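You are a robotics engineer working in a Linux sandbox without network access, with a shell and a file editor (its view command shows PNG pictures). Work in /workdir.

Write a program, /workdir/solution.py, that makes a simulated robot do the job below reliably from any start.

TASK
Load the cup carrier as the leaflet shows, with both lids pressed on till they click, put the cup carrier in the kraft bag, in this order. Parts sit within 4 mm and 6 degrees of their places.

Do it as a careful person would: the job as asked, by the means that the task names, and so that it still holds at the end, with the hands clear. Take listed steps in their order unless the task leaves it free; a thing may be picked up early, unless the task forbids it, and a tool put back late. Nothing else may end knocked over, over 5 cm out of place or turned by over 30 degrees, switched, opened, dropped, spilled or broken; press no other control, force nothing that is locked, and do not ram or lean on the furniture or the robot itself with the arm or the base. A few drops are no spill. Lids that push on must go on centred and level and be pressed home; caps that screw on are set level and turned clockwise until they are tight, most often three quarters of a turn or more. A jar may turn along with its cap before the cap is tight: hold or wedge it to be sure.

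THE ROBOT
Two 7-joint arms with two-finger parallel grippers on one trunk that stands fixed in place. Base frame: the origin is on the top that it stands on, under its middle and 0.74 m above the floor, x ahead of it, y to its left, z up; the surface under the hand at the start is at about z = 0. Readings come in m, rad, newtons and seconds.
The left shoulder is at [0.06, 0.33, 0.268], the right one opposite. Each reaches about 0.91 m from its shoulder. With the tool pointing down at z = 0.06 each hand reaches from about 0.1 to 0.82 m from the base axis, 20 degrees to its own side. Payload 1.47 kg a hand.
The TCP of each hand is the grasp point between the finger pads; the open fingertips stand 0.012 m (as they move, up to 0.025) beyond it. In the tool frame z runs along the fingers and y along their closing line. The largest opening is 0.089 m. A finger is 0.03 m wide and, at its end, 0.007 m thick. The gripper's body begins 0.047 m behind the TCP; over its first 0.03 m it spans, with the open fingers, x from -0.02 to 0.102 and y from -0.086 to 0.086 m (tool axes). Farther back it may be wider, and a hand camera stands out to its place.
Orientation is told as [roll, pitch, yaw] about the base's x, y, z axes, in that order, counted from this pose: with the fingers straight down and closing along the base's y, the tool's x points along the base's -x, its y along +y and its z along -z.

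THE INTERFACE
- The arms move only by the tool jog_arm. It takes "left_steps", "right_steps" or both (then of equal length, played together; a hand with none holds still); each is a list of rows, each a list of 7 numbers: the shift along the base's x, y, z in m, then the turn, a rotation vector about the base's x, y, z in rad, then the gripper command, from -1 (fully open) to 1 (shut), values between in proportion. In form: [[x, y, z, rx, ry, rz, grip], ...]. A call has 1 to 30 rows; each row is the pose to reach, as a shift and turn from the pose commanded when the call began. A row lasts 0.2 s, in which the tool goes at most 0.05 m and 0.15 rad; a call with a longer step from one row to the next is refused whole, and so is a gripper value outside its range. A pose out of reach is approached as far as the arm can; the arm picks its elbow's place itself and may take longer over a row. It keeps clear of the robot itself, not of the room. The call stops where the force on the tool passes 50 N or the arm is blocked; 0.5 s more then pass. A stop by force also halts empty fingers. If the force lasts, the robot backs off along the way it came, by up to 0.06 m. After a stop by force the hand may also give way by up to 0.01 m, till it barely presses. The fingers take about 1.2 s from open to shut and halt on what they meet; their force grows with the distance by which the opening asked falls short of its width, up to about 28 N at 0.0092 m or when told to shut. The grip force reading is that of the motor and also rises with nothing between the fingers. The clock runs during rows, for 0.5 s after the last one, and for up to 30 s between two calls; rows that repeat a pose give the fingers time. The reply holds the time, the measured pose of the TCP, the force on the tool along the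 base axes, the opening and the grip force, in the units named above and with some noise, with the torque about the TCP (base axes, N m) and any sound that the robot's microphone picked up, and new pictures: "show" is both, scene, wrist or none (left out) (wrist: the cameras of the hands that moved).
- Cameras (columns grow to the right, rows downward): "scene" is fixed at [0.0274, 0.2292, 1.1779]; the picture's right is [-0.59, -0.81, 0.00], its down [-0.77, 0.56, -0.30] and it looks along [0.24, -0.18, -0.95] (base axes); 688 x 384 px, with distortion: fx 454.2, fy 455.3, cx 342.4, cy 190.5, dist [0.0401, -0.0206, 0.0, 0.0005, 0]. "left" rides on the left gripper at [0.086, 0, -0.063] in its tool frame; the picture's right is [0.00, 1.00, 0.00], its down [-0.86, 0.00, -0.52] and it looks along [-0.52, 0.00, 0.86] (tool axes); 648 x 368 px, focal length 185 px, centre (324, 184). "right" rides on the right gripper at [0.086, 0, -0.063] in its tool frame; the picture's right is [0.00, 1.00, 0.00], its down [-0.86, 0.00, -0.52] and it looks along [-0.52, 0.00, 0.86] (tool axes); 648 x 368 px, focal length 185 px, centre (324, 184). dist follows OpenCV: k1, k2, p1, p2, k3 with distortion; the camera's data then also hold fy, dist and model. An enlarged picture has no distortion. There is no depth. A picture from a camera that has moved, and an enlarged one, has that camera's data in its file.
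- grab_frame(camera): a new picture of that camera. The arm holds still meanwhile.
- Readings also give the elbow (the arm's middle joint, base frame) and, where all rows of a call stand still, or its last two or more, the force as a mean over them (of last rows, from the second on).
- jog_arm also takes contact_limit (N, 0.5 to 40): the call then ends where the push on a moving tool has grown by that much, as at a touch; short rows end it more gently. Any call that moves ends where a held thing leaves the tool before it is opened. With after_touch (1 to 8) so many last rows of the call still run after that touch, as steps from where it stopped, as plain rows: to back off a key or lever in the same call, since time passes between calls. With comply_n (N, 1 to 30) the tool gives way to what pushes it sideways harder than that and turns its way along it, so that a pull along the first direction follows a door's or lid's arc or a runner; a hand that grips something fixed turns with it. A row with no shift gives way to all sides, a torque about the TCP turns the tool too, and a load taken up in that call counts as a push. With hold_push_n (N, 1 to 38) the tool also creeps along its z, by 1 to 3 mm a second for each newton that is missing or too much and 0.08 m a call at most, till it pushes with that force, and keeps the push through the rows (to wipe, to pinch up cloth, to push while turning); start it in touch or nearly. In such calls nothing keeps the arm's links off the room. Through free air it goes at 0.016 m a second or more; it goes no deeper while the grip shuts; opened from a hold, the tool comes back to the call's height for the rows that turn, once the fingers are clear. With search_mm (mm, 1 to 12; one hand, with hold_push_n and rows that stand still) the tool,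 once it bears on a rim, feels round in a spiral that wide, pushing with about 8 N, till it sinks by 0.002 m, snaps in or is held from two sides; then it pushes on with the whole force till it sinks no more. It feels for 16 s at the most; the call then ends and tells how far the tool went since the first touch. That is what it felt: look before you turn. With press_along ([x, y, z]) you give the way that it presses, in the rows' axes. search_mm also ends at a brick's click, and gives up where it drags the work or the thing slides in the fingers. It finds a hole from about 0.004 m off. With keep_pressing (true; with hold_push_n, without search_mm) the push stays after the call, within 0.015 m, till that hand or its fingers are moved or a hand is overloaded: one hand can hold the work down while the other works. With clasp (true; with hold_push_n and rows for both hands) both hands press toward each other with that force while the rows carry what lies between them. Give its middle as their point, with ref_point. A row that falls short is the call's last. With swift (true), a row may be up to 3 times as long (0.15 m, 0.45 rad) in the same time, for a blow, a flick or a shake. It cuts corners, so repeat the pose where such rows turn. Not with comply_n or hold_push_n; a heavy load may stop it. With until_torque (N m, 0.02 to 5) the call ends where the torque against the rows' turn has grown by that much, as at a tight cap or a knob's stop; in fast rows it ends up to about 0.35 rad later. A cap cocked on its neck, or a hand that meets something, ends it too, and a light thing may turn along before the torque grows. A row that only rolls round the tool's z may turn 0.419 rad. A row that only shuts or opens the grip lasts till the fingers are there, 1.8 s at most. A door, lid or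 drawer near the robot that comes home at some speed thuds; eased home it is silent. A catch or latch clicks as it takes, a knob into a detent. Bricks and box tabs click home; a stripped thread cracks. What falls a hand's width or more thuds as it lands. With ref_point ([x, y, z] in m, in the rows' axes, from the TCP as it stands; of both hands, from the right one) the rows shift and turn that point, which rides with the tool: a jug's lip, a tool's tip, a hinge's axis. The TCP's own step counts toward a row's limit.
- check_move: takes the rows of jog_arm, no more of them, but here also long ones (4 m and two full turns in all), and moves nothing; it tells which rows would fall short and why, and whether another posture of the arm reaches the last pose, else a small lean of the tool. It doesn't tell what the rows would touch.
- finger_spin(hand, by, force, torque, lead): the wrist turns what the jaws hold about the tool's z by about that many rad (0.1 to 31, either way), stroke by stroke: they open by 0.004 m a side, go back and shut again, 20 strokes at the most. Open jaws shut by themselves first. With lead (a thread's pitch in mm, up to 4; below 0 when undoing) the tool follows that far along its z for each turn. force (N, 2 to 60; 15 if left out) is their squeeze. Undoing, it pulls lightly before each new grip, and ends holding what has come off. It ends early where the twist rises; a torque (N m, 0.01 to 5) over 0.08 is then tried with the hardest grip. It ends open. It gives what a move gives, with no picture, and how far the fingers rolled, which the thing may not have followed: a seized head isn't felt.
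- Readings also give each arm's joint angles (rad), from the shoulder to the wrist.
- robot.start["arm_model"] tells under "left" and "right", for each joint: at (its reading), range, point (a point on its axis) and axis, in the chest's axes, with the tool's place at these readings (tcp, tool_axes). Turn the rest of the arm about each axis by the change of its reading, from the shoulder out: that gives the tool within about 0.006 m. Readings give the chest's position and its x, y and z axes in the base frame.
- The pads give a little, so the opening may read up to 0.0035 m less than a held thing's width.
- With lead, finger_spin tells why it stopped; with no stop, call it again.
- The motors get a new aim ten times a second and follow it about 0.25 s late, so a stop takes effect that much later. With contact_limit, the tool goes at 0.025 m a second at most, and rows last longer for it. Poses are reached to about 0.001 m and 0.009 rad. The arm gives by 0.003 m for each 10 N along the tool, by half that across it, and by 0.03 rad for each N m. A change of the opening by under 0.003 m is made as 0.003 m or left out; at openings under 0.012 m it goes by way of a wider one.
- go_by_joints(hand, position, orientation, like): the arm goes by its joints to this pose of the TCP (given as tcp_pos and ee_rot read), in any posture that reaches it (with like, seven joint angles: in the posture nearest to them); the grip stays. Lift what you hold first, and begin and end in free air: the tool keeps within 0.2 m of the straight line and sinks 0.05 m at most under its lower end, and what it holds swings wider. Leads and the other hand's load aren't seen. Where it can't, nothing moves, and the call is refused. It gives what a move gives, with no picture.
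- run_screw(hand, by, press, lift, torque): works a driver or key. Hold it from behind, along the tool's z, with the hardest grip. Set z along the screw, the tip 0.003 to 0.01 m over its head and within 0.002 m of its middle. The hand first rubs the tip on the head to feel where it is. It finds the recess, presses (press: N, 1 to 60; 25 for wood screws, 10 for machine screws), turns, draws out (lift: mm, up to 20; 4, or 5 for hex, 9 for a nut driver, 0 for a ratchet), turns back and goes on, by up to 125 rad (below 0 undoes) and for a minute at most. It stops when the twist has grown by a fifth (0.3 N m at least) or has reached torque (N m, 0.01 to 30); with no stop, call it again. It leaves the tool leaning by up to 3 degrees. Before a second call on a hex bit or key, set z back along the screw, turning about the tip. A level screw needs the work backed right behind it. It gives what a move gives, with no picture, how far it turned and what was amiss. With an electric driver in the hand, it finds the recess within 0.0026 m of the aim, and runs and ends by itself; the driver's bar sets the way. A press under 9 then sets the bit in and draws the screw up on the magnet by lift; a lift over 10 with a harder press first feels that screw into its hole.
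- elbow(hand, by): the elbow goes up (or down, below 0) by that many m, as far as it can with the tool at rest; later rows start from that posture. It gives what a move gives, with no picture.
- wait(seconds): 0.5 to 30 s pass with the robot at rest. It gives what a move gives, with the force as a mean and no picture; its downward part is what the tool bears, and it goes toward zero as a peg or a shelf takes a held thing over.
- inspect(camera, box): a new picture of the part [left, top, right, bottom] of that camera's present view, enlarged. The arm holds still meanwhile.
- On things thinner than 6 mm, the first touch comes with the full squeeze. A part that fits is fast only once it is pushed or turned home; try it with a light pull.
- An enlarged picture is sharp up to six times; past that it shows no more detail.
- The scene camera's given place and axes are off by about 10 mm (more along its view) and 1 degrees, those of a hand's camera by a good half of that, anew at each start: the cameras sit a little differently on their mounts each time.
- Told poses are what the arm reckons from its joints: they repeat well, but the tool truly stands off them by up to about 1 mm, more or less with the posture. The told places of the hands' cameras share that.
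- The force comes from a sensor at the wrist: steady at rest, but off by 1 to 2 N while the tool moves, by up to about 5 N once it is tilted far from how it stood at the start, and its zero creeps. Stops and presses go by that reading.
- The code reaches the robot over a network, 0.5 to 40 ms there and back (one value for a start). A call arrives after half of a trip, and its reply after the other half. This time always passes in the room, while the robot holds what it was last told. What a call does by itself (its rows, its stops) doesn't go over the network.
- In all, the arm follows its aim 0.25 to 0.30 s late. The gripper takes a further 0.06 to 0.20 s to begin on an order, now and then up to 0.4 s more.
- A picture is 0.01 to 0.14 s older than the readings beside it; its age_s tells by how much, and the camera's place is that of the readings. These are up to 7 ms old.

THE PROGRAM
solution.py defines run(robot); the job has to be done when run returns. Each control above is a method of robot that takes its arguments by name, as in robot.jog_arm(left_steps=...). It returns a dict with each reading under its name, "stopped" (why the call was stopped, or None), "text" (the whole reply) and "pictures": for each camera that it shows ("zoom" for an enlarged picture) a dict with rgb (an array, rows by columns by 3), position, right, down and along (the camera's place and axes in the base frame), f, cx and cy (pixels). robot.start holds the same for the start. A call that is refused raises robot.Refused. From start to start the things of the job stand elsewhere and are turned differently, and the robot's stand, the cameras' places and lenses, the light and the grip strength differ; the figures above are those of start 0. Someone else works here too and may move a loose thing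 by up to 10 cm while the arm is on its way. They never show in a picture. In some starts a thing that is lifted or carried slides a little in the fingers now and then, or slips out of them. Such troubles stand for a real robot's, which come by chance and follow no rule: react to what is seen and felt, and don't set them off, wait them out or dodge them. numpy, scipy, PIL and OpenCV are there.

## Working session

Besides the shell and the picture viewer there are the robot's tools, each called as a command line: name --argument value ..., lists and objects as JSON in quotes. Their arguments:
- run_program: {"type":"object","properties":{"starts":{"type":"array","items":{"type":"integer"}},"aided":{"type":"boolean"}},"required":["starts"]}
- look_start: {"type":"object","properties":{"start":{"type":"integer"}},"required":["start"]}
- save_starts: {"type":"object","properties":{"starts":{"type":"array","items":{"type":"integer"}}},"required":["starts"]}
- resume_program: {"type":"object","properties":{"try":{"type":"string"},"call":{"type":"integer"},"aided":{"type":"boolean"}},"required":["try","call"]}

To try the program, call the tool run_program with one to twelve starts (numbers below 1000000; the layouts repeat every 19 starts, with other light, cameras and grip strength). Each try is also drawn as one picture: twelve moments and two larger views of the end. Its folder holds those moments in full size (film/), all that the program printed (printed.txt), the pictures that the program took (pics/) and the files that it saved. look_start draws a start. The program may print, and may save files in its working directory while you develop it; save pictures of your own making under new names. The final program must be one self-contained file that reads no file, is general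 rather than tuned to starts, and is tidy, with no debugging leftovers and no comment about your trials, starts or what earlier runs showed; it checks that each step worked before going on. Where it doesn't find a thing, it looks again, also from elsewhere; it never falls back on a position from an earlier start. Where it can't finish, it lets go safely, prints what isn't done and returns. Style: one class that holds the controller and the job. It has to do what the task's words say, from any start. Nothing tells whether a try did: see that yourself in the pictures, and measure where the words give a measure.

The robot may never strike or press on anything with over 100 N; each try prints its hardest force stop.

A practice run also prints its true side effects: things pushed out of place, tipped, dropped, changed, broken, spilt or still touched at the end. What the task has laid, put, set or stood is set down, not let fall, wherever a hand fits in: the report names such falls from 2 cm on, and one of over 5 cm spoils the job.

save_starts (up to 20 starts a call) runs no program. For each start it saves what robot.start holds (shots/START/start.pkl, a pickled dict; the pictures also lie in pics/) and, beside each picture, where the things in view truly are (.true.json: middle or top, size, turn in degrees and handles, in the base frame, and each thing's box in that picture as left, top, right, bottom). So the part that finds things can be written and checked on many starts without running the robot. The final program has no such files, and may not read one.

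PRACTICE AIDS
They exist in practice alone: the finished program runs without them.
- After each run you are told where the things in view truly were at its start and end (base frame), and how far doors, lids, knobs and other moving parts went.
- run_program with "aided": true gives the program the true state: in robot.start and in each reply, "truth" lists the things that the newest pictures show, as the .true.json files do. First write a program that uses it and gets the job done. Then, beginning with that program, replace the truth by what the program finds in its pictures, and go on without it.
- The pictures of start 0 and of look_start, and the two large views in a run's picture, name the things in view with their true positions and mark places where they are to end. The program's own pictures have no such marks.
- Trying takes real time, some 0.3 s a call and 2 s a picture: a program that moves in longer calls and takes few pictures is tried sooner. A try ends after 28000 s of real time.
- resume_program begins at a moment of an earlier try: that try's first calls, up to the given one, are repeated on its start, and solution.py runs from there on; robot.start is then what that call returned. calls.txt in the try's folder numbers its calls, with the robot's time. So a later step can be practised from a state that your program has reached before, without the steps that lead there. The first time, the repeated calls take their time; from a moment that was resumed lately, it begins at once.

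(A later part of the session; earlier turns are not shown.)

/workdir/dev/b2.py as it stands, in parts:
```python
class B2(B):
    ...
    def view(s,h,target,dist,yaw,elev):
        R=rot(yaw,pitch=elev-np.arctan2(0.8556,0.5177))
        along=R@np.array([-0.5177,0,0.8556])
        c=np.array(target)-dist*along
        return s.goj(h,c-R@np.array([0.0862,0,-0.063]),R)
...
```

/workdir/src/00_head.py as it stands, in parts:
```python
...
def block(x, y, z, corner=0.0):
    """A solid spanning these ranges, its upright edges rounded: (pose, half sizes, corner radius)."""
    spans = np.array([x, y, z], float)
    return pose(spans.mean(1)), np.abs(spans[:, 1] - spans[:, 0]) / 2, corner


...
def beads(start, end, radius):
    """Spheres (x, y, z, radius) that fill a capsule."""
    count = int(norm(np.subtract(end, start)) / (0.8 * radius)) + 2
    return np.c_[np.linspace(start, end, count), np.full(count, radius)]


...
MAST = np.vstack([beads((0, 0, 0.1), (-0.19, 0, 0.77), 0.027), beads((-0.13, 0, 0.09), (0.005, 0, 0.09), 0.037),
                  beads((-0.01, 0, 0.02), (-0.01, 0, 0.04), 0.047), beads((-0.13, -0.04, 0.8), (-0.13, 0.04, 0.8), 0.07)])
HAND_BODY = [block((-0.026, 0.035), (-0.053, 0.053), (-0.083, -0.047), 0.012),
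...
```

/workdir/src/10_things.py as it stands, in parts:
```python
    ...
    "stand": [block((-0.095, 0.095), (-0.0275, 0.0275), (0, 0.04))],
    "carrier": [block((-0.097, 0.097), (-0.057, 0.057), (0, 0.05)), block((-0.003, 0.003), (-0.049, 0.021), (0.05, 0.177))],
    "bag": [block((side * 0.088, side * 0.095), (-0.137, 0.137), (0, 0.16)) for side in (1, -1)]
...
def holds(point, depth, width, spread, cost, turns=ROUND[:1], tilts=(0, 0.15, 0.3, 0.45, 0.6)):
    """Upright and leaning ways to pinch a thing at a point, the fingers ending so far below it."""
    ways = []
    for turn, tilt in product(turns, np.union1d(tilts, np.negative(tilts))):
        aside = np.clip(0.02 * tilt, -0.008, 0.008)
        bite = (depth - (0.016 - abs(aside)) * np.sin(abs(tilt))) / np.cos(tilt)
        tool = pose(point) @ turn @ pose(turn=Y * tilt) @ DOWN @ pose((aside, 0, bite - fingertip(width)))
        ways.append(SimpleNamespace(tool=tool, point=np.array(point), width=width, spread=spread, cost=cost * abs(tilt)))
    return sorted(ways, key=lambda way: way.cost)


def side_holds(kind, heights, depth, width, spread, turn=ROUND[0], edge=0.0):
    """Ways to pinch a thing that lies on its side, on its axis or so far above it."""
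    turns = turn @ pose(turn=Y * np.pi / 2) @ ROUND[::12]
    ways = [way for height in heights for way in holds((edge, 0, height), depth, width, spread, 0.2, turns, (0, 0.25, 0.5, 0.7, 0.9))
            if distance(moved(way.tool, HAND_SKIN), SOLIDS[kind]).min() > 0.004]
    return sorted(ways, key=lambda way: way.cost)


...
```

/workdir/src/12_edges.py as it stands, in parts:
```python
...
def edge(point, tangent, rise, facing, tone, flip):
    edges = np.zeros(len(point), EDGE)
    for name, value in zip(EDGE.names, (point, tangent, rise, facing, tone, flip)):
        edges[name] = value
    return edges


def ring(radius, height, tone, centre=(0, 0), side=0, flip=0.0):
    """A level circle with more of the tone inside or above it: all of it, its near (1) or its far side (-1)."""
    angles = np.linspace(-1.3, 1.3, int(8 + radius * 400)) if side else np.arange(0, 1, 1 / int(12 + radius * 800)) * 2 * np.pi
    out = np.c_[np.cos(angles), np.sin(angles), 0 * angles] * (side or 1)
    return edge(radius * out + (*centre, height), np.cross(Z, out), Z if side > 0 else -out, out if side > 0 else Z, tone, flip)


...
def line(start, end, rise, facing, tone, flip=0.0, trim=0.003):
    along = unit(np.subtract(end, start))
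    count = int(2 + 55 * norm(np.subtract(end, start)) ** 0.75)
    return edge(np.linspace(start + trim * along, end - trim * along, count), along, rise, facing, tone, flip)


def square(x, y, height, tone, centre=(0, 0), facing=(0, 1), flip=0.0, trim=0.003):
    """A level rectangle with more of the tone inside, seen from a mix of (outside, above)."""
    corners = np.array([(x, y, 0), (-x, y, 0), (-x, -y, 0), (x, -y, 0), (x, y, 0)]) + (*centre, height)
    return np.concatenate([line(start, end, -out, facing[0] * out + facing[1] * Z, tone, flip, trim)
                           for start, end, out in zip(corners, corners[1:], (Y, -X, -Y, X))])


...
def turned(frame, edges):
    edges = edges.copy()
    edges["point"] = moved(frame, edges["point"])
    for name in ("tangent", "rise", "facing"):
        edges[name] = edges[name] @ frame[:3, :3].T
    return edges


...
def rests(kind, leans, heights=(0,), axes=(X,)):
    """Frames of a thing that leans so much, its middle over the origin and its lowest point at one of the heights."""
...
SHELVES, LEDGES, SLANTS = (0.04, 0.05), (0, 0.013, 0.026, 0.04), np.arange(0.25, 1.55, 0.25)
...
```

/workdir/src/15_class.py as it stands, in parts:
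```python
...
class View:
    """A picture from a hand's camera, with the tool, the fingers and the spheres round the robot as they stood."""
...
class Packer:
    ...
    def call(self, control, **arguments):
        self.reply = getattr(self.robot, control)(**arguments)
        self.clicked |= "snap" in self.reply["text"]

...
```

```bash
cd /workdir && cat src/50_see.py src/60_find.py
```

```text
    # ------------------------------------------------------------------------------ cameras

    def camera(self, view):
        mount = self.mounts[view.hand]
        return view.told @ pose(mount[:3], mount[3:])

    def project(self, view, points):
        """Pixels and depths of points."""
        camera = self.camera(view)
        local = (points - camera[:3, 3]) @ camera[:3, :3]
        return view.focal * local[..., :2] / np.maximum(local[..., 2:], 1e-3) + view.centre, local[..., 2]

    def calibrate(self, hand, views):
        """Find how a camera truly sits on its hand: the rays to a feature in two pictures have to meet."""
        sift, matcher, pairs = cv2.SIFT_create(500, contrastThreshold=0.015, enable_precise_upscale=True), cv2.BFMatcher(), []
        for view in views:
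            if view.features is None:
                grey = (255 * (cv2.cvtColor(view.rgb, cv2.COLOR_RGB2GRAY) / 255) ** 0.6).astype(np.uint8)
                keys, codes = sift.detectAndCompute(grey, None)
                view.features = np.array([(*(key.pt - view.centre) / view.focal, 1) for key in keys]), codes
        for (i, one), (j, two) in combinations(enumerate(view.features for view in views), 2):
            if min(len(one[0]), len(two[0])) > 2:
                pairs += [(i, j, *one[0][best.queryIdx], *two[0][best.trainIdx])
                          for best, second in matcher.knnMatch(one[1], two[1], k=2) if best.distance < 0.72 * second.distance]
        pairs, told = np.array(pairs).reshape(-1, 8), np.array([view.told for view in views])
        pairs = pairs[np.abs(pairs[:, 2:4] - pairs[:, 5:7]).max(1) > 0.02]

        def misses(mount):
            one, two = (told @ pose(mount[:3], mount[3:]))[pairs[:, :2].T.astype(int)]
            rays = [np.einsum("nij,nj->ni", camera[:, :3, :3], ray) for camera, ray in ((one, pairs[:, 2:5]), (two, pairs[:, 5:]))]
            base, normal = two[:, :3, 3] - one[:, :3, 3], np.cross(*rays)
            lines = [np.einsum("nij,ni->nj", camera[:, :3, :2], np.cross(base, ray)) for camera, ray in zip((two, one), rays)]
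            depth = (np.cross(base, rays[1]) * normal).sum(1) / (normal ** 2).sum(1)
            return views[0].focal * (base * normal).sum(1) / norm(np.hstack(lines), axis=1), one[:, 2, 3] + depth * rays[0][:, 2]

        mount = np.zeros(6)
        miss, height = misses(mount)
        pairs = pairs[(np.abs(miss) < 20) & (height > -0.9) & (height < 0.28)]
        for scale in (5, 2, 1, 0.5):
            mount = least_squares(lambda mount: np.r_[misses(mount)[0], 40 * mount], mount, loss="cauchy", f_scale=scale, x_scale=0.01).x
        self.mounts[hand] = mount
        return np.count_nonzero(np.abs(misses(mount)[0]) < 1)

    # ------------------------------------------------------------------------------ measuring

    def edges_in(self, view, kind, frame, others):
        """The edges that a view can show of a thing in this frame, past the other solids."""
        eye = self.camera(view)[:3, 3]
        local = moved(inv(frame), eye)
        edges, own = facing_edges(kind, local), SOLIDS[kind] if local[2] > 0 else []
        if kind == "napkin" and self.holds(kind):
            squeezed = self.way.tool[:3, 1]
            edges["point"] -= np.outer(edges["point"] @ squeezed, squeezed) * (1 - self.way.gripped / (self.way.width + 0.001))
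        pixels, depth = self.project(view, moved(frame, edges["point"]))
        edges = edges[(depth > 0.03) & (depth < 0.6) & (np.abs(pixels - view.size / 2) < view.size / 2 - 4).all(1)]
        for solids, grown in ((placed(frame, own), -0.0052), (others + view.jaws, 0.001)):
            if len(edges):
                edges = edges[~hidden(moved(frame, edges["point"]), eye, solids, grown)]
        rays, centres = moved(frame, edges["point"]) - eye, view.body[:, :3] - eye
        nearest = np.clip(centres @ rays.T / (rays ** 2).sum(1), 0, 1)[..., None] * rays
        return edges[(norm(nearest - centres[:, None], axis=2) > view.body[:, 3:]).all(0)]

    def match(self, view, edges, reach):
        """For each edge point, the nearest step in the picture across it.

        Gives how far off it is in pixels, its contrast from 0 to 1, and the pixels per m by which a
        shift of the point, along each base axis, moves it that way.
        """
        pixels, depth = self.project(view, edges["point"])
        axes = self.camera(view)[:3, :3]
        effect = (view.focal * axes.T[:2] - (pixels - view.centre)[:, :, None] * axes.T[2]) / depth[:, None, None]
        across = unit(np.einsum("nij,nj->ni", effect, edges["tangent"]))[:, ::-1] * [1, -1]
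        across *= np.sign(np.einsum("ni,nij,nj->n", across, effect, edges["rise"]))[:, None]
        span = max(reach * view.focal / depth.mean(), 1.5)
        step = max(span / 10, 0.6)
        offsets = step * np.arange(-int(span / step) - 5, int(span / step) + 6)
        grid = (pixels[:, None] + offsets[:, None] * across[:, None]).astype(np.float32)
        along = across[:, None, ::-1].astype(np.float32) * np.float32([1, -1])
        colours = np.mean([cv2.remap(view.rgb, grid + aside * along, None, cv2.INTER_LINEAR, borderMode=cv2.BORDER_REPLICATE)
                           for aside in (-1, 0, 1)], 0)
        slope = gaussian_filter1d(np.einsum("nkc,nc->nk", colours, edges["tone"]), 1.3, order=1) * 5 / (colours.mean((1, 2))[:, None] + 15)
        slope = np.maximum(slope, -slope * edges["flip"][:, None])
        before, middle, after = slope[:, :-2], slope[:, 1:-1], slope[:, 2:]
        merit = np.tanh(2 * middle) * (middle >= before) * (middle > after) * np.exp(-0.7 * (offsets[1:-1] / span) ** 2)
        best = np.arange(len(edges)), merit.argmax(1)
        shift = 0.5 * (after - before)[best] / np.maximum((2 * middle - before - after)[best], 1e-9)
        found = merit[best] > 0
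        return (offsets[1:-1][best[1]] + step * shift) * found, np.tanh(2 * middle[best]) * found, np.einsum("ni,nij->nj", across, effect)

    @staticmethod
    def settle(effects, misses, weights, scale, leeway, offset):
        """The change that best removes the misses, outliers aside, within a leeway about an earlier value."""
        change, scale = np.zeros(len(leeway)), np.maximum(scale, 0.35)
        for ease in (3, 2, 1.4, 1, 1):
            trust = weights / (1 + ((misses - effects @ change) / (ease * scale)) ** 2) ** 2 / scale ** 2
            change = np.linalg.solve(effects.T * trust @ effects + np.diag(leeway ** -2.0), effects.T * trust @ misses - offset / leeway ** 2)
        return change

    def sightings(self, thing, views):
        """The views that show a thing, each with the edges that it shows."""
        others = [solid for other in self.things if other is not thing for solid in other.solids]
        return [(view, edges) for view in views for edges in [self.edges_in(view, thing.kind, thing.frame, others)] if len(edges) > 4]

    def shown(self, thing, views):
        """The share of a thing's edges that the best of the views shows."""
        return max((len(edges) for _, edges in self.sightings(thing, views)), default=0) / len(EDGES[thing.kind])

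    def evidence(self, frame, sightings, reach):
        """The points, misses, contrasts and effects of all edges seen of a thing in this frame."""
        parts = [(edges["point"], *self.match(view, edges, reach)) for view, own in sightings for edges in [turned(frame, own)]]
        return [np.concatenate(column) for column in zip(*parts)]

    def fit(self, thing, views, reach, leeway=STANDING, axes=np.eye(3)):
        """Move a thing to where the views show it, from at most reach away; gives how well they agree, 0 to 1.

        The leeway tells how freely it may shift along and turn about each of the axes.
        """
        frame, total, sightings = thing.frame, np.zeros(6), self.sightings(thing, views)
        if sum(len(edges) for _, edges in sightings) < 12:
            return 0.0
        for reach in np.geomspace(reach, 0.0015, 3 + int(reach > 0.005) + int(reach > 0.015)):
            points, misses, contrasts, effects = self.evidence(frame, sightings, reach)
            pivot, density = points.mean(0), norm(effects, axis=1)
            effects = np.c_[effects @ axes, np.cross(points - pivot, effects) @ axes]
            change = self.settle(effects, misses, contrasts, 0.25 * reach * density, leeway, total)
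            frame, total = pose(pivot + axes @ change[:3], axes @ change[3:]) @ pose(-pivot) @ frame, total + change
        thing.frame = frame
        return float(np.mean(contrasts * (np.abs(misses - effects @ change) < np.maximum(0.0012 * density, 0.8))))

    def fit_from(self, thing, starts, views, *settings):
        """Fit a thing from each of several (handicap, frame) and keep the best, not merely the most hidden; gives its score."""
        fits, plenty = [], 0.3 if thing.socketed else 1
        for handicap, thing.frame in starts:
            fits.append((min(self.shown(thing, views), plenty) ** 0.5, self.fit(thing, views, *settings) - handicap, thing.frame))
        _, score, thing.frame = max(fits, key=lambda fit: fit[0] * fit[1])
        return score

    def locate(self, thing, views, reach, leeway=STANDING):
        """Fit a thing near its last frame; a straw may have tipped in its hole since."""
        starts = [(6 * abs(aside), thing.frame @ pose(Y * aside)) for aside in LAYERS.get(thing.kind, [0])]
        if thing.kind == "straw" and thing.base:
            upright = steadied(thing.frame, SOCKET)
            starts += [(0.02, upright)] + [(0.04, upright @ about(SOCKET, tip * spin[:3, 0])) for tip in (0.05, 0.09) for spin in ROUND[::2]]
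        return self.fit_from(thing, starts, views, reach, SEATED if thing.socketed else leeway)

    def refine_mount(self, hand, views):
        """Correct a camera's mount by the edges of the known things."""
        effects, misses, contrasts = [], [], []
        for thing in self.things:
            for view, edges in self.sightings(thing, [view for view in views if view.hand == hand and thing.kind not in ("bag", "leaflet")]):
                points, miss, contrast, effect = self.evidence(thing.frame, [(view, edges)], 0.003)
                camera = self.camera(view)
                effects += list(-np.c_[effect @ camera[:3, :3], np.cross(points - camera[:3, 3], effect) @ camera[:3, :3]])
                misses, contrasts = misses + list(miss), contrasts + list(contrast)
        if effects:
            self.mounts[hand] += self.settle(np.array(effects), np.array(misses), np.array(contrasts), 0.6, np.repeat([0.0003, 0.0006], 3), 0)

    # ------------------------------------------------------------------------------ searching

    def slopes(self, views, corner, cells, cell, height, tone):
        """How a tone changes along x and y on a level grid, as a mean over the views."""
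        sums, x, y = np.zeros((3, *cells), np.float32), *(corner[k] + cell * np.arange(cells[k], dtype=np.float32) for k in (0, 1))
        for view in views:
            camera = self.camera(view)
            lens = np.array([[view.focal, 0, view.centre[0]], [0, view.focal, view.centre[1]], Z])
            mapping = lens @ camera[:3, :3].T @ np.c_[cell * Y, cell * X, np.r_[corner, height] - camera[:3, 3]]
            above_fingers = view.rgb[:max(int(view.centre[1] + 0.316 * view.focal), 1)]
            plane = cv2.warpPerspective(cv2.cvtColor(above_fingers, cv2.COLOR_RGB2RGBA), mapping, tuple(cells[::-1]),
                                        flags=cv2.INTER_LINEAR | cv2.WARP_INVERSE_MAP).astype(np.float32)
            mixed = cv2.GaussianBlur(cv2.transform(plane, np.array([[*tone, 0], [1 / 3, 1 / 3, 1 / 3, 0], [0, 0, 0, 1 / 255]])), (5, 5), 0.9)
            mixed, level, inside = cv2.split(mixed)
            slope = np.array([cv2.Sobel(mixed, -1, *order) for order in ((0, 1), (1, 0))]) / (level + 15)
            rise = np.float32(camera[2, 3] - height)
            span = np.sqrt((x[:, None] - np.float32(camera[0, 3])) ** 2 + (y - np.float32(camera[1, 3])) ** 2 + rise ** 2)
            ahead = np.add.outer(mapping[2, 1] * np.arange(cells[0]), mapping[2, 0] * np.arange(cells[1])) > 0.03 - mapping[2, 2]
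            weight = (cv2.erode(inside, None) > 0.999) * ahead * rise / span * np.minimum(0.35 / span, 1) ** 2
            sums[:2] += slope * (weight / np.sqrt(1 + (slope ** 2).sum(0)))
            sums[2] += weight
        return sums[:2] / (sums[2] + 0.4)

    def candidates(self, kind, views, low, high, rests):
        """Where between two corners the views look most like such a thing in each of the rests: (likeness, frame)."""
        shapes = [turned(rest, facing_edges(kind, moved(inv(rest), Z * 0.4)) if lean(rest) else np.concatenate(CURVES[kind][0]))
                  for rest in rests]
        size = max(norm(shape["point"][:, :2], axis=1).max() for shape in shapes)
        cell = 0.002 if size < 0.09 else 0.003 if size < 0.13 else 0.006
        border, cells, fields, found = int(size / cell) + 2, ((np.array(high) - low) / cell).astype(int), {}, []
        for rest, edges in zip(rests, shapes):
            step = 0.005 if lean(rest) else 0.001
            levels = [(round(point[2] / step) * step, tuple(tone)) for point, tone in zip(edges["point"], edges["tone"])]
            for level in set(levels) - set(fields):
                fields[level] = self.slopes(views, np.subtract(low, border * cell), cells + 2 * border, cell, *level)
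            best, yaws = np.zeros((2, *cells), np.float32)
            turns = 360 if lean(rest) or kind in ("carrier", "leaflet") else 180 if kind in ("stand", "bag", "napkin") else 1
            for yaw in np.radians(np.arange(0, turns, 4)):
                score, shape = np.zeros(cells, np.float32), turned(pose(turn=Z * yaw), edges)
                for (i, j), rise, level in zip(np.rint(shape["point"][:, :2] / cell).astype(int) + border, unit(shape["rise"][:, :2]), levels):
                    for slope, share in zip(fields[level], rise):
                        cv2.scaleAdd(slope[i:i + cells[0], j:j + cells[1]], share / len(edges), score, score)
                yaws[score > best] = yaw
                best = np.maximum(best, score)
            peaks = np.argwhere((best == maximum_filter(best, int(max(size * (not lean(rest)), 0.02) / cell))) & (best > 0.02))
            found += [(best[tuple(peak)], pose((*(low + cell * peak), 0), Z * yaws[tuple(peak)]) @ rest)
                      for peak in sorted(peaks, key=lambda peak: -best[tuple(peak)])[:6]]
        return found

    def find(self, kind, views, low, high, rests=ROUND[:1], leeway=STANDING):
        """What the views show of a kind between two corners, clear of the known things: (score, frame), the surest first."""
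        solids, found = [solid for other in self.things for solid in other.solids] + self.feet(), []
        cores = np.array([at[:3, 3] for at, _, _ in SOLIDS[kind]])
        for likeness, frame in sorted(self.candidates(kind, views, low, high, rests), key=lambda entry: -entry[0])[:40]:
            thing = Thing(kind, frame)
            if self.fit(thing, views, 0.02 if kind in ("leaflet", "bag") else 0.006, leeway) < SURE:
                continue
            score = self.fit(thing, views, 0.004, leeway)
            if kind == "bag" and thing.frame[0, 0] < 0:
                thing.frame = thing.frame @ ROUND[12]
            # A thing that is propped up may have one end in a hole.
            sunk = np.mean(distance(moved(thing.frame, SKINS[kind]), solids) < -0.004) > 0.3 * (leeway is PROPPED)
            apart = distance(moved(thing.frame, cores), solids).min() > 0.003 and moved(thing.frame, EDGES[kind]["point"])[:, 2].min() > -0.004
            if score > SURE and apart and not sunk and self.shown(thing, views) > 0.15:
                found.append((score * likeness ** 0.5, score, thing.frame))
        return [(score, frame) for _, score, frame in sorted(found, key=lambda entry: -entry[0])]

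    def redness(self, cup, views):
        """How much redder than green the dot on a cup looks."""
        values = []
        for view in views:
            pixels, depth = self.project(view, moved(cup.frame, np.array([(0, 0, 0.115), (0.015, 0, 0.115)])))
            if depth[0] > 0.05 and (np.abs(pixels - view.size / 2) < view.size / 2 - 2).all():
                dot, white = view.rgb[tuple(np.rint(pixels).astype(int).T[::-1])] + 10.0
                values.append(RED @ (dot / white))
        return np.median(values)

    # ------------------------------------------------------------------------------ looking

    def look(self):
        hand = self.working
        self.call("wait", seconds=0.5)
        covers = [self.spheres(side, self.joints(side), OPEN) for side in SIDE]
        body = np.vstack([MAST] + [np.c_[centres[0], radii][links < 7] for centres, radii, links in covers])
        jaws = placed(self.tool(hand), fingers(self.reply[hand + "_grip_width"]))
        return View(hand, self.robot.grab_frame(camera=hand)["pictures"][hand], self.tool(hand), jaws, body)

    def close_up(self, view, points, border=10):
        """An enlarged picture of these points from where a view was just taken."""
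        pixels, _ = self.project(view, points)
        low, high = np.clip([pixels.min(0) - border, pixels.max(0) + border], 0, view.size)
        half = np.maximum((high - low) / 2, view.size / 10)
        middle = np.clip((low + high) / 2, half, view.size - half)
        box = np.r_[middle - half, middle + half].astype(int).tolist()
        return View(view.hand, self.robot.inspect(camera=view.hand, box=box)["pictures"]["zoom"], view.tool, view.jaws, view.body)

    def sweep(self, hand, spot, detail=None):
        """Views from all round a spot on the table, and if some points are given close-ups of them too."""
        self.use(hand)
        postures, views = [], []
        for k in range(5):
            stance = pose(Z * 0.34, Y * 0.25 * (k % 3 - 1)) @ DOWN
            if self.held:
                stance = pose((0, 0.2 if self.held.kind == "carrier" else 0.05, headroom(self.held.kind, np.eye(4)))) @ self.way.tool
            posture = self.plain_posture(hand, pose((*spot, 0), Z * (0.4 * np.pi * k + 3 * spot[1])) @ stance)
            if posture is not None and self.transit_gap(hand, posture[None])[0] > 0:
                postures.append(posture)
        for posture in sorted(postures, key=lambda posture: posture[6], reverse=bool(self.joints(hand)[6] > 0)):
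            if self.travel(hand, posture):
                views.append(self.look())
                if detail is not None:
                    views.append(self.close_up(views[-1], detail))
        return views

    def survey(self):
        """Calibrate both cameras and find all things, looking from more spots until none is missing or in doubt."""
        views, near = [], np.array([-0.15, -0.75])
        for hand, spots in SPOTS.items():
            own = self.sweep(hand, spots[0]) + self.sweep(hand, spots[1])
            if self.calibrate(hand, own) < 40:
                raise Unfinished(f"the {hand} camera shows too little to be calibrated")
            views += own
        self.things = [Thing("leaflet", frame) for _, frame in self.find("leaflet", views, near, (0.8, 0.9))[:1]]
        for more, sure in (([("left", 2), ("left", 3)], 0.42), ([("left", 4), ("right", 3), ("right", 2), ("right", 4)], SURE)):
            views += [view for hand, number in more for view in self.sweep(hand, SPOTS[hand][number])]
            self.things = []
            for kind, count in COUNTS.items():
                found = self.find(kind, views, near, (0.8 if kind == "leaflet" else 0.62, 0.85))
                for score, frame in found:
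                    apart = all(spacing(frame, other.frame) > 0.02 for other in self.all(kind))
                    if apart and len(self.all(kind)) < count and score > sure:
                        self.things.append(Thing(kind, frame))
            missing = [kind for kind, count in COUNTS.items() if len(self.all(kind)) < count]
            if not missing:
                break
        else:
            raise Unfinished("these are not to be seen: " + ", ".join(missing))
        stand = self.all("stand")[0]
        stocks = [[Thing(kind, turn @ pose(place), stand) for kind, place in STOCK] for turn in ROUND[::12]]
        self.things += max(stocks, key=lambda stock: sum(self.fit(thing, views, 0.004, SEATED) for thing in stock))
        for _ in range(2):
            for hand in SIDE:
                self.refine_mount(hand, views)
            for thing in self.things:
                self.locate(thing, views, 0.004)
        for cup, colour in zip(sorted(self.all("cup"), key=lambda cup: self.redness(cup, views)), ("green", "red")):
            cup.colour = colour
        self.ground = Delaunay(np.vstack([thing.points[:, :2] for thing in self.things if thing.kind != "leaflet"]))

    def confirm(self, thing, views, reach, leeway=STANDING):
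        """Fit a thing to views if they agree with it; tells False where they should show it and do not."""
        before, shown = thing.place, self.shown(thing, views)
        if self.locate(thing, views, reach, leeway) > SURE - 0.08 * (thing.kind == "bag"):
            return True
        thing.place = before
        return shown < 0.25 or thing in self.vouched

    def look_round(self, thing):
        """A view from where the hand stands; raises Missing unless all on the table near a thing is still in place."""
        view, missing = self.look(), []
        for other in self.things:
            if not (other.base or other.kind == "leaflet" or other is self.held or spacing(other.frame, thing.frame) > 0.3):
                place = other.place
                if not self.confirm(other, [view], 0.006):
                    missing.append(other)
                if not thing.rests_on(other) or other.kind == "bag" and other is not thing:
                    other.place = place
        if missing:
            raise Missing(*missing)
        return view

    def watch(self, thing):
        """Look round and measure a thing closely; gives the whole view."""
        places = {other: other.place for other in self.things}
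        view = self.look_round(thing)
        if thing.kind == "bag":
            return view
        before, points = thing.frame, thing.points
        close = self.close_up(view, points[points[:, 2] < 0.06] if thing.kind == "carrier" else points)
        if not self.confirm(thing, [close], 0.004, NEARBY):
            raise Missing(thing)
        if np.array_equal(thing.frame, before):
            # The close-up shows too little of it, and earlier ones were finer than the whole view.
            for other, place in places.items():
                other.place = place
        elif not thing.socketed:
            # Its height is known, so a seeming change of height is the camera's error along the line of sight.
            camera = self.camera(view)
            sight = points.mean(0) - camera[:3, 3]
            error = sight * (thing.frame[2, 3] - before[2, 3]) / min(sight[2], -0.03)
            thing.frame = pose(-error) @ thing.frame
            if abs(before[2, 3]) < 0.001:
                self.mounts[view.hand][:3] -= 0.4 * np.clip(error @ camera[:3, :3], -0.002, 0.002)
        return view

    def check_load(self, thing, views):
        """See that the parts that go along with a thing are still in their places."""
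        missing = [part for part in self.things if part.base is thing and not self.confirm(part, views, 0.004)]
        if missing:
            raise Missing(*missing)

    def search(self, thing, views, spot, radius):
        """The ways in which a thing seems to rest near a spot: (score, frame)."""
        everything, self.things = self.things, [other for other in self.things if not other.rests_on(thing)]
        flat, propped = FALLEN.get(thing.kind, ([], []))
        found = self.find(thing.kind, views, spot - radius, spot + radius, [np.eye(4)] + flat)
        if propped and radius < 0.2:
            found += [(score - 0.05, frame) for score, frame in self.find(thing.kind, views, spot - radius, spot + radius, propped, PROPPED)]
        self.things = everything
        return found

    def find_again(self, thing):
        """Look for a thing from all round its last place, and from farther spots if need be; tells whether it is seen."""
        last, spot, views, found = thing.frame, thing.points.mean(0)[:2], [], [(0, None)]
        hands = [self.working] if self.held else sorted(SIDE, key=lambda side: norm(spot - self.arms[side].shoulder[:2]))
        home = self.arms[hands[0]].shoulder[:2] + (0.25, 0)
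        lookouts = [(hands[0], spot + share * (home - spot), spot, radius) for share, radius in ((0, 0.15), (0.5, 0.19))]
        lookouts += sorted(((hand, np.array(far), np.array(far), 0.25) for hand in hands for far in SPOTS[hand]),
                           key=lambda lookout: norm(lookout[1] - spot))[:0 if thing.base and thing.base.kind != "stand" else None]
        for number, (hand, stance, middle, radius) in enumerate(lookouts):
            views = views[-6:] + self.sweep(hand, stance, moved(pose((*middle, 0)), 0.8 * radius * ROUND[:, :3, 0]))
            if len(views) < 6:
                continue
            for _ in range(3):
                self.refine_mount(hand, views)
            stays = self.locate(thing, views, 0.006)
            found += self.search(thing, views, middle, radius) if stays < 0.55 else []
            score, frame = max(found, key=lambda entry: entry[0])
            if score > max(stays + 0.08, 0.57 - 0.015 * number if thing.kind in FALLEN else SURE + 0.1):
                backward = thing.kind == "stand" and frame[:3, 0] @ last[:3, 0] < 0
                thing.base, thing.place = None, frame @ ROUND[12 * backward]
            elif stays < SURE + 0.07:
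                thing.frame = last
                continue
            self.check_load(thing, views)
            return True
        return False
```

```bash
cd /workdir && cat src/70_job.py; cat dev/ed.py
```

```text
    # ------------------------------------------------------------------------------ handling

    def rise(self):
        """Take the working hand straight up to where it can travel."""
        tool = self.tool(self.working)
        up = max(self.hover - tool[2, 3], headroom(self.held.kind, tool @ inv(self.way.tool)) if self.held else 0)
        if up > 0.002:
            self.glide(self.working, pose(Z * up) @ tool, 0.02 if self.held else 0.03)

    def check_grip(self):
        """Let the held thing, if any, follow the hand, or raise Missing if the fingers have lost it."""
        thing = self.held
        if not thing:
            return
        thing.frame = self.tool(self.working) @ inv(self.way.tool)
        if self.reply[self.working + "_grip_width"] < self.way.gripped - 0.004:
            self.held, origin = None, self.way.origin
            near = spacing(origin.frame, thing.frame) < 0.05
            thing.base, thing.place = (origin.base, origin.place) if near else (None, pose(thing.frame[:3, 3] * [1, 1, 0]))
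            raise Missing(thing)

    def measure_grasp(self, view):
        """See how the held thing sits in the fingers now; it may have slid and turned between them."""
        self.check_grip()
        thing, before = self.held, self.held.frame
        views = [self.close_up(view, moved(before, SKINS[thing.kind]), 20)]
        pinch, axes = moved(before, self.way.point), view.tool[:3, :3]
        changes = product((0, 0.004, 0.008, 0.012), LAYERS.get(thing.kind, [0]), (0, -0.06, 0.06, -0.14, 0.14, -0.25, 0.25))
        starts = [(3 * slide + 6 * abs(aside) + 0.15 * abs(turn) + 0.08 * bool(slide or aside or turn),
                   pose(aside * np.cross(axes[:, 1], Z) - slide * Z) @ about(pinch, axes[:, 1] * turn) @ before)
                  for slide, aside, turn in changes]
        if self.fit(thing, views, 0.003, GRIPPED, axes) > 0.7 or self.fit_from(thing, starts, views, 0.003, GRIPPED, axes) > 0.22:
            self.way.tool = inv(thing.frame) @ view.tool
        self.check_grip()

    def approach(self, hand, way, station):
        """Bring a hand, opened for a hold, above a station; tells whether it got there."""
        self.use(hand)
        self.grip(hand, way.spread)
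        self.hover = self.tool_at(hand, station.above)[0, 2, 3]
        return self.travel(hand, station.above)

    def pinch(self, thing, way):
        """Go the last stretch to a thing and shut the fingers on it; tells whether they hold it."""
        hand = self.working
        if not self.reach(hand, steadied(thing.frame, way.point) @ way.tool):
            return False
        gripped = self.grip(hand, max(way.width - 0.011, 0))
        if abs(gripped - way.width) > 0.0045:
            self.grip(hand, way.spread)
            return False
        grasp = inv(self.tool(hand)) @ thing.frame
        point = moved(grasp, way.point)
        grasp = pose(-Y * point[1]) @ about(point, np.cross(grasp[:3, :3] @ way.tool[:3, 1], Y)) @ grasp
        self.way = SimpleNamespace(tool=inv(grasp), point=way.point, width=way.width, cost=0, gripped=gripped,
                                   origin=Thing(thing.kind, thing.place, thing.base))
        self.held, thing.base = thing, None
        return True

    def take(self, plan):
        """Pick a thing up as planned; tells whether it is in hand."""
        thing, hand, way = plan.thing, plan.hand, plan.way
        if thing.kind != "carrier":
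            thing.frame = thing.frame @ inv(steadied(thing.frame, way.point)) @ plan.pick.tool @ inv(way.tool)
        if not self.approach(hand, way, plan.pick):
            return False
        self.watch(thing)
        if not self.glide(hand, pose(Z * 0.04) @ steadied(thing.frame, way.point) @ way.tool, 0.02):
            return False
        self.watch(thing)
        if not self.pinch(thing, way):
            return False
        if thing.kind == "carrier":
            # Its weight is taken up slowly, or it would swing and tip the straws.
            self.glide(hand, pose(Z * 0.006) @ self.tool(hand), 0.001)
        self.rise()
        return True

    def hand_over(self):
        """Pass the held lid, which was upside down, to the other hand in free air; the hand that ends empty is parked."""
        lid, way, giver, taker = self.held, HOLDS["lid"][0], self.working, OTHER[self.working]
        quarter = ROUND[6 * SIDE[giver]]

        def level_with(hand, tool):
            postures, good = self.solve(hand, tool, [LEVEL])
            return good[0] and self.travel(hand, postures[0])

        if not level_with(giver, pose(MEETING, X * SIDE[giver] * np.pi / 2) @ quarter @ self.way.tool):
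            return
        self.measure_grasp(self.look())
        self.held, self.working, lid.frame = None, taker, lid.frame @ quarter
        self.grip(taker, way.spread)
        near = level_with(taker, lid.frame @ pose(Z * 0.12) @ way.tool) and self.glide(taker, lid.frame @ pose(Z * 0.04) @ way.tool, 0.02)
        seen = near and self.fit(lid, [self.close_up(self.look(), moved(lid.frame, SKINS["lid"]))], 0.005, PROPPED) > SURE
        empty = giver if seen and self.pinch(lid, way) else taker
        self.held = None
        self.grip(empty, OPEN)
        self.glide(empty, self.tool(empty) @ pose(-Z * 0.1), 0.02)
        self.use(OTHER[empty])
        self.held = lid
        self.check_grip()

    def felt(self):
        """The force and the torque on the working hand at rest."""
        self.call("wait", seconds=0.5)
        return np.array([self.reply[self.working + name] for name in ("_contact_force", "_ft_torque")])

    def lower(self, tool):
        """Let the held thing down until it bears on something; tells whether that is at this tool pose, or a slide's length above.

        A slide in the fingers feels like a touch, so a touch higher up has to come twice.
        """
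        for _ in range(2):
            self.reach(self.working, pose(-Z * 0.0025) @ tool)
            if self.tool(self.working)[2, 3] - tool[2, 3] < 0.012:
                return True
        return False

    def insert(self, tool):
        """Lower the held thing into its hole, trying a little to each side where it meets the rim; tells whether it went in."""
        for aside in NUDGES:
            self.glide(self.working, pose(aside + Z * APPROACH[self.held.kind]) @ tool, 0.01)
            if self.lower(pose(aside) @ tool):
                return True
            if abs(self.held.frame[2, 3] - PLATE) > 0.006:
                break
        return False

    def press_on(self, tool):
        """Ease the held lid over the rim that it meets at this tool pose and press it; tells whether it clicked.

        A lid that is centred sinks freely for a few mm. Else the torque tells on which side it has caught.
        """
        hand, rim, self.clicked = self.working, tool[2, 3], False
        for _ in range(8):
            self.reach(hand, pose(Z * 0.003) @ tool)
            if self.reply["stopped"]:
                return self.clicked
            self.glide(hand, pose(Z * 0.003) @ tool, 0.01)
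            free = self.felt()
            self.glide(hand, pose(-Z * 0.0045) @ tool, 0.0015)
            force, torque = self.felt() - free
            reached = self.tool(hand)[:3, 3]
            if reached[2] < rim - 0.0019 or self.clicked:
                break
            caught = reached + np.cross(force, torque) / max(force @ force, 1) - self.held.frame[:3, 3]
            rim, tool[:2, 3] = max(rim, reached[2]), reached[:2] + 0.001 * unit(caught[:2])
            self.jog(hand, [(0, 0, 0.007, 0, 0, 0)])
        else:
            return False
        for force in (22, 28, 34):
            if not self.clicked and self.tool(hand)[2, 3] > rim - 0.012:
                self.jog(hand, np.zeros((6, 6)), hold_push_n=force, press_along=[0, 0, -1])
        self.jog(hand, [(0, 0, GIVE * (self.felt() - free)[0, 2], 0, 0, 0)])
        return self.clicked

    def put(self, plan):
        """Set the held thing into its seat as planned and let go; tells whether it went in."""
        thing, hand, base = plan.thing, plan.hand, plan.seat.base
        seat = Thing(thing.kind, plan.seat.place, base)
        seat.frame = plan.place.tool @ inv(plan.way.tool)
        if not self.travel(hand, plan.place.above):
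            return False
        self.hover = self.tool(hand)[2, 3]
        for shift in [] if seat.entry is None else seat.entry[1:3]:
            if not self.glide(hand, pose(shift) @ plan.place.tool, 0.01):
                return False
        over, points = pose(Z * (APPROACH[thing.kind] if base else 0.03)), SKINS[thing.kind]
        for _ in range(4):
            self.measure_grasp(self.watch(base) if base else self.look())
            tool = seat.frame @ self.way.tool
            if norm(turn_between(plan.place.tool, tool)) > 0.1 or not self.glide(hand, over @ tool, 0.02):
                return False
            if np.abs(moved(thing.frame, points) - moved(over @ seat.frame, points)).max() < 0.003:
                break
        pressed = thing.kind == "lid" and bool(base)
        if not (self.press_on if pressed else self.insert if seat.socketed else self.lower)(tool):
            return False
        self.check_grip()
        self.grip(hand, self.way.width + RELEASE)
        self.held, thing.base, thing.place = None, base, seat.place @ pose(-Z * 0.005 * pressed)
        self.rise()
        self.watch(thing)
        return True

    def straighten(self, straw):
        """Look closely at a straw in its hole; tells whether it stands upright.

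        If not, the fingers close loosely round it and ease it back on its foot. Gripped, it would drag the carrier.
        """
        seat = min(self.seats(straw), key=lambda seat: norm(seat.place[:3, 3] - straw.place[:3, 3]))
        leaning, straw.place = straw.place, seat.place
        plan = self.best_pick(straw, ROUND[np.abs(ROUND[:, :2, 1] @ leaning[:2, 2]) > 0.95 * lean(leaning) - 0.002])
        if not (plan and self.approach(plan.hand, plan.way, plan.pick)):
            return False
        if self.locate(straw, [self.close_up(self.look_round(straw), moved(seat.frame, SKINS["straw"]), 30)], 0.004) < SURE + 0.1:
            straw.place = seat.place
            return False
        if lean(straw.frame) < 0.04:
            return True
        hand, tool = plan.hand, plan.pick.tool
        along = unit(straw.frame[:2, 2]) @ tool[:2, 1]
        if abs(along) > 0.8 and self.glide(hand, pose(Z * 0.04) @ tool, 0.02) and self.reach(hand, tool):
            self.grip(hand, plan.way.width + 0.004)
            self.glide(hand, tool @ pose(-0.004 * along * Y), 0.001)
            self.grip(hand, plan.way.spread)
        self.rise()
        return False

    def push(self, thing):
        """Push a thing that no hand can grip to where it has more room, and raise Missing; return if there is no way."""
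        plan = not thing.base and self.plan_push(thing)
        if plan:
            hand, tool = plan.hand, plan.station.tool
            self.failures.append((hand, tool))
            if self.approach(hand, plan.way, plan.station) and self.glide(hand, pose(Z * 0.08) @ tool, 0.02):
                self.watch(thing)
                if self.reach(hand, tool):
                    self.glide(hand, pose(plan.stroke) @ tool, 0.005, contact_limit=12)
                    self.glide(hand, pose(-0.01 * unit(plan.stroke)) @ self.tool(hand), 0.005)
                    thing.frame = pose(plan.shift) @ thing.frame
            raise Missing(thing)

    def let_go(self):
        """Stand whatever is held on a free spot, or else let it straight down, and draw the hand back."""
        with suppress(Missing):
            plan = self.held and self.plan_shift(self.held, self.grips(self.held))
            if plan:
                self.put(plan)
        with suppress(Missing):
            if self.held:
                self.lower(pose(-Z * self.held.points[:, 2].min()) @ self.tool(self.working))
                self.grip(self.working, self.way.width + RELEASE)
                self.held = None
        self.rise()

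    # ------------------------------------------------------------------------------ the job

    def seats(self, thing):
        """The free places where a thing may end."""
        if thing.kind == "carrier":
            return [Thing(thing.kind, BAG_SEAT, self.all("bag")[0])]
        if thing.kind == "lid":
            seats = [Thing(thing.kind, pose(Z * 0.115), cup) for cup in self.all("cup")]
        else:
            seats = [Thing(thing.kind, pose(seat), self.all("carrier")[0]) for seat in SEATS[thing.kind]]
        if thing.kind == "cup":
            return [seats[thing.colour == "green"]]
        return [seat for seat in seats if not any(other is not thing and other.base is seat.base and
                                                  spacing(other.place, seat.place) < 0.01 for other in self.things)]

    def seated(self, thing):
        """Whether a thing is in its place. A lid is given a cup for its base only once it has clicked."""
        middle = Z * SKINS[thing.kind][:, 2].max() / 2
        leeway = 0.025 if thing.kind == "carrier" else 0.01
        return any(thing.base is seat.base and lean(thing.place) < 0.15
                   and norm(moved(thing.place, middle) - moved(seat.place, middle)) < leeway for seat in self.seats(thing))

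    def undone(self):
        parts = [thing for kind in ORDER for thing in sorted(self.all(kind), key=lambda thing: thing.colour != "red")]
        return [part for part in parts if not self.seated(part)]

    def advance(self, part):
        """Do the next move toward seating a part."""
        thing = self.held or part
        overturned = thing.kind == "lid" and (self.way.tool[2, 2] > 0 if self.held else thing.frame[2, 2] < 0)
        plan = (self.held or self.best_pick(thing)) if overturned else self.next_move(part)
        if not plan:
            if not self.held:
                self.push(part)
            raise Unfinished(f"no hand can bring a {part.kind} to its place")
        if not (self.held or self.take(plan)):
            self.give_up(plan.hand, plan.pick, plan.thing)
        if overturned:
            self.hand_over()
        elif not self.put(plan):
            self.give_up(plan.hand, plan.place, plan.seat.base)

    def give_up(self, hand, station, target):
        """Note a station that failed and raise Missing; every other time its target is to be looked for again."""
        self.failures.append((hand, station.tool))
        raise Missing(target) if target and len(self.failures) % 2 == 0 else Missing()

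    def recover(self, part, missing):
        """Draw back and look for the things that were not where they had been."""
        while True:
            try:
                self.rise()
                if not missing:
                    return
                thing = missing.pop(0)
                before = thing.frame
                if not self.find_again(thing) and not thing.base and (thing is part or thing.kind in ("carrier", "bag")):
                    raise Unfinished(f"a {thing.kind} is nowhere to be seen")
                if norm(thing.frame[:3, 3] - before[:3, 3]) < 0.01:
                    self.vouched.append(thing)
            except Missing as more:
                missing += more.args

    def attempt(self, step, part):
        """Do a step for a part and give what it tells, or recover where it is upset."""
        try:
            return step(part)
        except Missing as missing:
            self.recover(part, list(missing.args))
        except self.robot.Refused:
            self.recover(part, [])
        return False

    def straighten_straws(self):
        """Tells whether both straws were seen upright, at once or after some tries."""
        upright = [any(self.attempt(self.straighten, straw) for _ in range(12) if self.seated(straw)) for straw in self.all("straw")]
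        return all(upright)

    def pack(self):
        self.survey()
        while self.undone():
            part = self.undone()[0]
            if not self.tries[part]:
                self.vouched, self.failures = [], []
            self.tries[part] += 1
            if self.tries[part] > 14:
                raise Unfinished(f"a {part.kind} does not go into its place")
            self.attempt(self.advance, part)
            if self.seated(part) and not self.held and all(other.kind == "carrier" for other in self.undone()):
                if not self.straighten_straws() and not self.undone():
                    print("A straw was not seen to stand upright in its hole.")

    def work(self):
        try:
            self.pack()
        except (Unfinished, self.robot.Refused) as reason:
            self.let_go()
            left = [part.kind for part in self.undone()] if self.ground else ORDER
            print(f"Stopped, since {reason}. Not in place: {', '.join(left)}.")
        self.park(self.working)


def run(robot):
    Packer(robot).work()
import glob
def rep(old,new,count=1):
    hits=[f for f in sorted(glob.glob('/workdir/src/*.py')) if old in open(f).read()]
    assert len(hits)==1,(hits,old)
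    s=open(hits[0]).read(); assert count==0 or s.count(old)==count,(s.count(old),old)
    open(hits[0],'w').write(s.replace(old,new))
```

```bash
cd /workdir && rm -rf /tmp/src_mid && cp -r src /tmp/src_mid && awk 'length>120 {print FILENAME":"FNR":"length}' src/[0-9]*.py | tr '\n' ' ' | sed 's#src/##g'
```

```text
00_head.py:73:121 00_head.py:165:122 10_things.py:11:124 10_things.py:21:122 10_things.py:31:133 10_things.py:45:121 10_things.py:52:133 10_things.py:67:125 10_things.py:68:141 10_things.py:73:124 10_things.py:86:126 12_edges.py:21:127 12_edges.py:23:128 12_edges.py:43:143 12_edges.py:60:125 12_edges.py:62:141 12_edges.py:79:137 12_edges.py:80:123 12_edges.py:84:133 12_edges.py:95:133 12_edges.py:100:128 12_edges.py:133:135 12_edges.py:134:141 12_edges.py:136:128 20_kin.py:31:125 20_kin.py:78:125 30_motion.py:7:139 30_motion.py:55:130 30_motion.py:64:134 30_motion.py:65:125 30_motion.py:69:121 30_motion.py:71:128 30_motion.py:77:130 30_motion.py:97:139 40_plan.py:8:121 40_plan.py:34:122 40_plan.py:52:140 40_plan.py:53:125 40_plan.py:55:137 40_plan.py:72:122 40_plan.py:76:125 40_plan.py:77:125 40_plan.py:90:122 40_plan.py:92:122 40_plan.py:112:127 40_plan.py:118:123 40_plan.py:123:125 40_plan.py:133:121 40_plan.py:137:132 40_plan.py:138:127 40_plan.py:139:125 40_plan.py:169:126 40_plan.py:175:135 40_plan.py:183:154 40_plan.py:188:124 40_plan.py:190:150 50_see.py:16:126 50_see.py:25:126 50_see.py:31:131 50_see.py:33:126 50_see.py:35:129 50_see.py:41:137 50_see.py:54:127 50_see.py:80:125 50_see.py:82:139 50_see.py:89:138 50_see.py:97:142 50_see.py:103:134 50_see.py:111:128 50_see.py:132:128 50_see.py:135:130 50_see.py:144:141 50_see.py:151:141 50_see.py:154:123 50_see.py:157:142 50_see.py:163:131 50_see.py:171:141 50_see.py:175:122 50_see.py:176:129 50_see.py:184:128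 50_see.py:191:121 50_see.py:195:125 50_see.py:198:143 50_see.py:203:127 60_find.py:3:125 60_find.py:15:143 60_find.py:47:130 60_find.py:56:133 60_find.py:76:128 60_find.py:114:124 60_find.py:160:141 60_find.py:165:122 60_find.py:167:121 60_find.py:169:121 60_find.py:171:130 70_job.py:20:123 70_job.py:29:124 70_job.py:33:130 70_job.py:81:122 70_job.py:94:138 70_job.py:95:122 70_job.py:110:131 70_job.py:121:128 70_job.py:197:130 70_job.py:212:121 70_job.py:258:123 70_job.py:294:121 70_job.py:313:133 
```

```bash
cd /workdir && cat > /tmp/wrap1.py <<'EOF'
import ast, io, tokenize, glob
B = {
 '00_head.py': {165: ['beads((-0.13, -0.04']},
 '10_things.py': {11: ['block((-0.003'], 52: ['cost=cost'], 68: ['for way in holds', 'if dist*'],},
}
def depth_col(text, pos):
    """column after the innermost open bracket before pos"""
    stack=[]; col=0; q=None; i=0
    while i<pos:
        c=text[i]
        if c=='\n': col=-1
        if q:
            if text.startswith(q,i): i+=len(q)-1; col+=len(q)-1; q=None
        elif text.startswith('"""',i): q='"""'; i+=2; col+=2
        elif c=='"': q='"'
        elif c=='#':
            j=text.index('\n',i); i=j-1
        elif c in '([{': stack.append(col+1)
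        elif c in ')]}': stack.pop()
        i+=1; col+=1
    return stack[-1] if stack else None
def brk(anchor, *subs):
    hits=[f for f in sorted(glob.glob('/workdir/src/[0-9]*.py')) if anchor in open(f).read()]
    assert len(hits)==1,(hits,anchor)
    s=open(hits[0]).read(); assert s.count(anchor)==1,anchor
    p=s.rfind('\n',0,s.index(anchor))+1
    for sub in subs:
        p=s.index(' '+sub,p)
        c=depth_col(s,p); assert c,(anchor,sub)
        s=s[:p]+'\n'+' '*c+s[p+1:]
        p+=c+1
    open(hits[0],'w').write(s)
EOF
cat > /tmp/wrap2.py <<'EOF'
import sys; sys.path[:0]=['/tmp','/workdir/dev']
from wrap1 import brk
from ed import rep
brk('beads((-0.01, 0, 0.02), (-0.01','beads((-0.13, -0.04')
brk('"carrier": [block((-0.097','block((-0.003')
brk('PARTED_HANDLES = [','block((0.16')
brk('"carrier": np.vstack([beads','for y in')
brk('ways.append(SimpleNamespace(tool=tool','cost=cost')
brk('ways = [way for height in heights','for way in holds')
brk('APPROACH = {' ) 
brk('return np.concatenate([edge(np.c_[0 * radius','for side in')
brk('for end, face in product((1, -1), repeat=2)','for rise, facing')
brk('"cup": ([ring(0.0303','ring(0.0079')
brk('"stand": ([square','[square(0.095, 0.0275, 0.0005')
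brk('+ [line((x, -0.049, 0.177)','for x in')
brk('"bag": ([square(0.079','[square(0.0905')
brk('"vial": (rests(','rests("vial", [*SLANTS')
brk('"napkin": (rests(','rests("napkin", SLANTS')
brk('"lid": (rests(','rests("lid", [*SLANTS')
brk('self.call("go_by_joints"','like=')
brk('margin = np.min([margin, good','np.interp(gaps')
brk('plans = [SimpleNamespace(thing=thing','for hand, way, pick')
brk('return max(plans, key=','default=None')
brk('best = SimpleNamespace(merit=merit')
brk('return [(view, edges) for view in views','if len(edges)')
brk('parts = [(edges["point"], *self.match','for view, own in')
brk('for best, second in matcher','if best.distance')
brk('colours = np.mean([cv2.remap','borderMode')
brk('shapes = [turned(rest, facing_edges','else np.concatenate')
brk('return View(view.hand, self.robot.inspect')
brk('upright = [any(self.attempt','for straw in')
EOF
python3 /tmp/wrap2.py && awk 'length>120 {print FILENAME":"FNR":"$0}' src/[0-9]*.py | wc -l
```

```text
85
```

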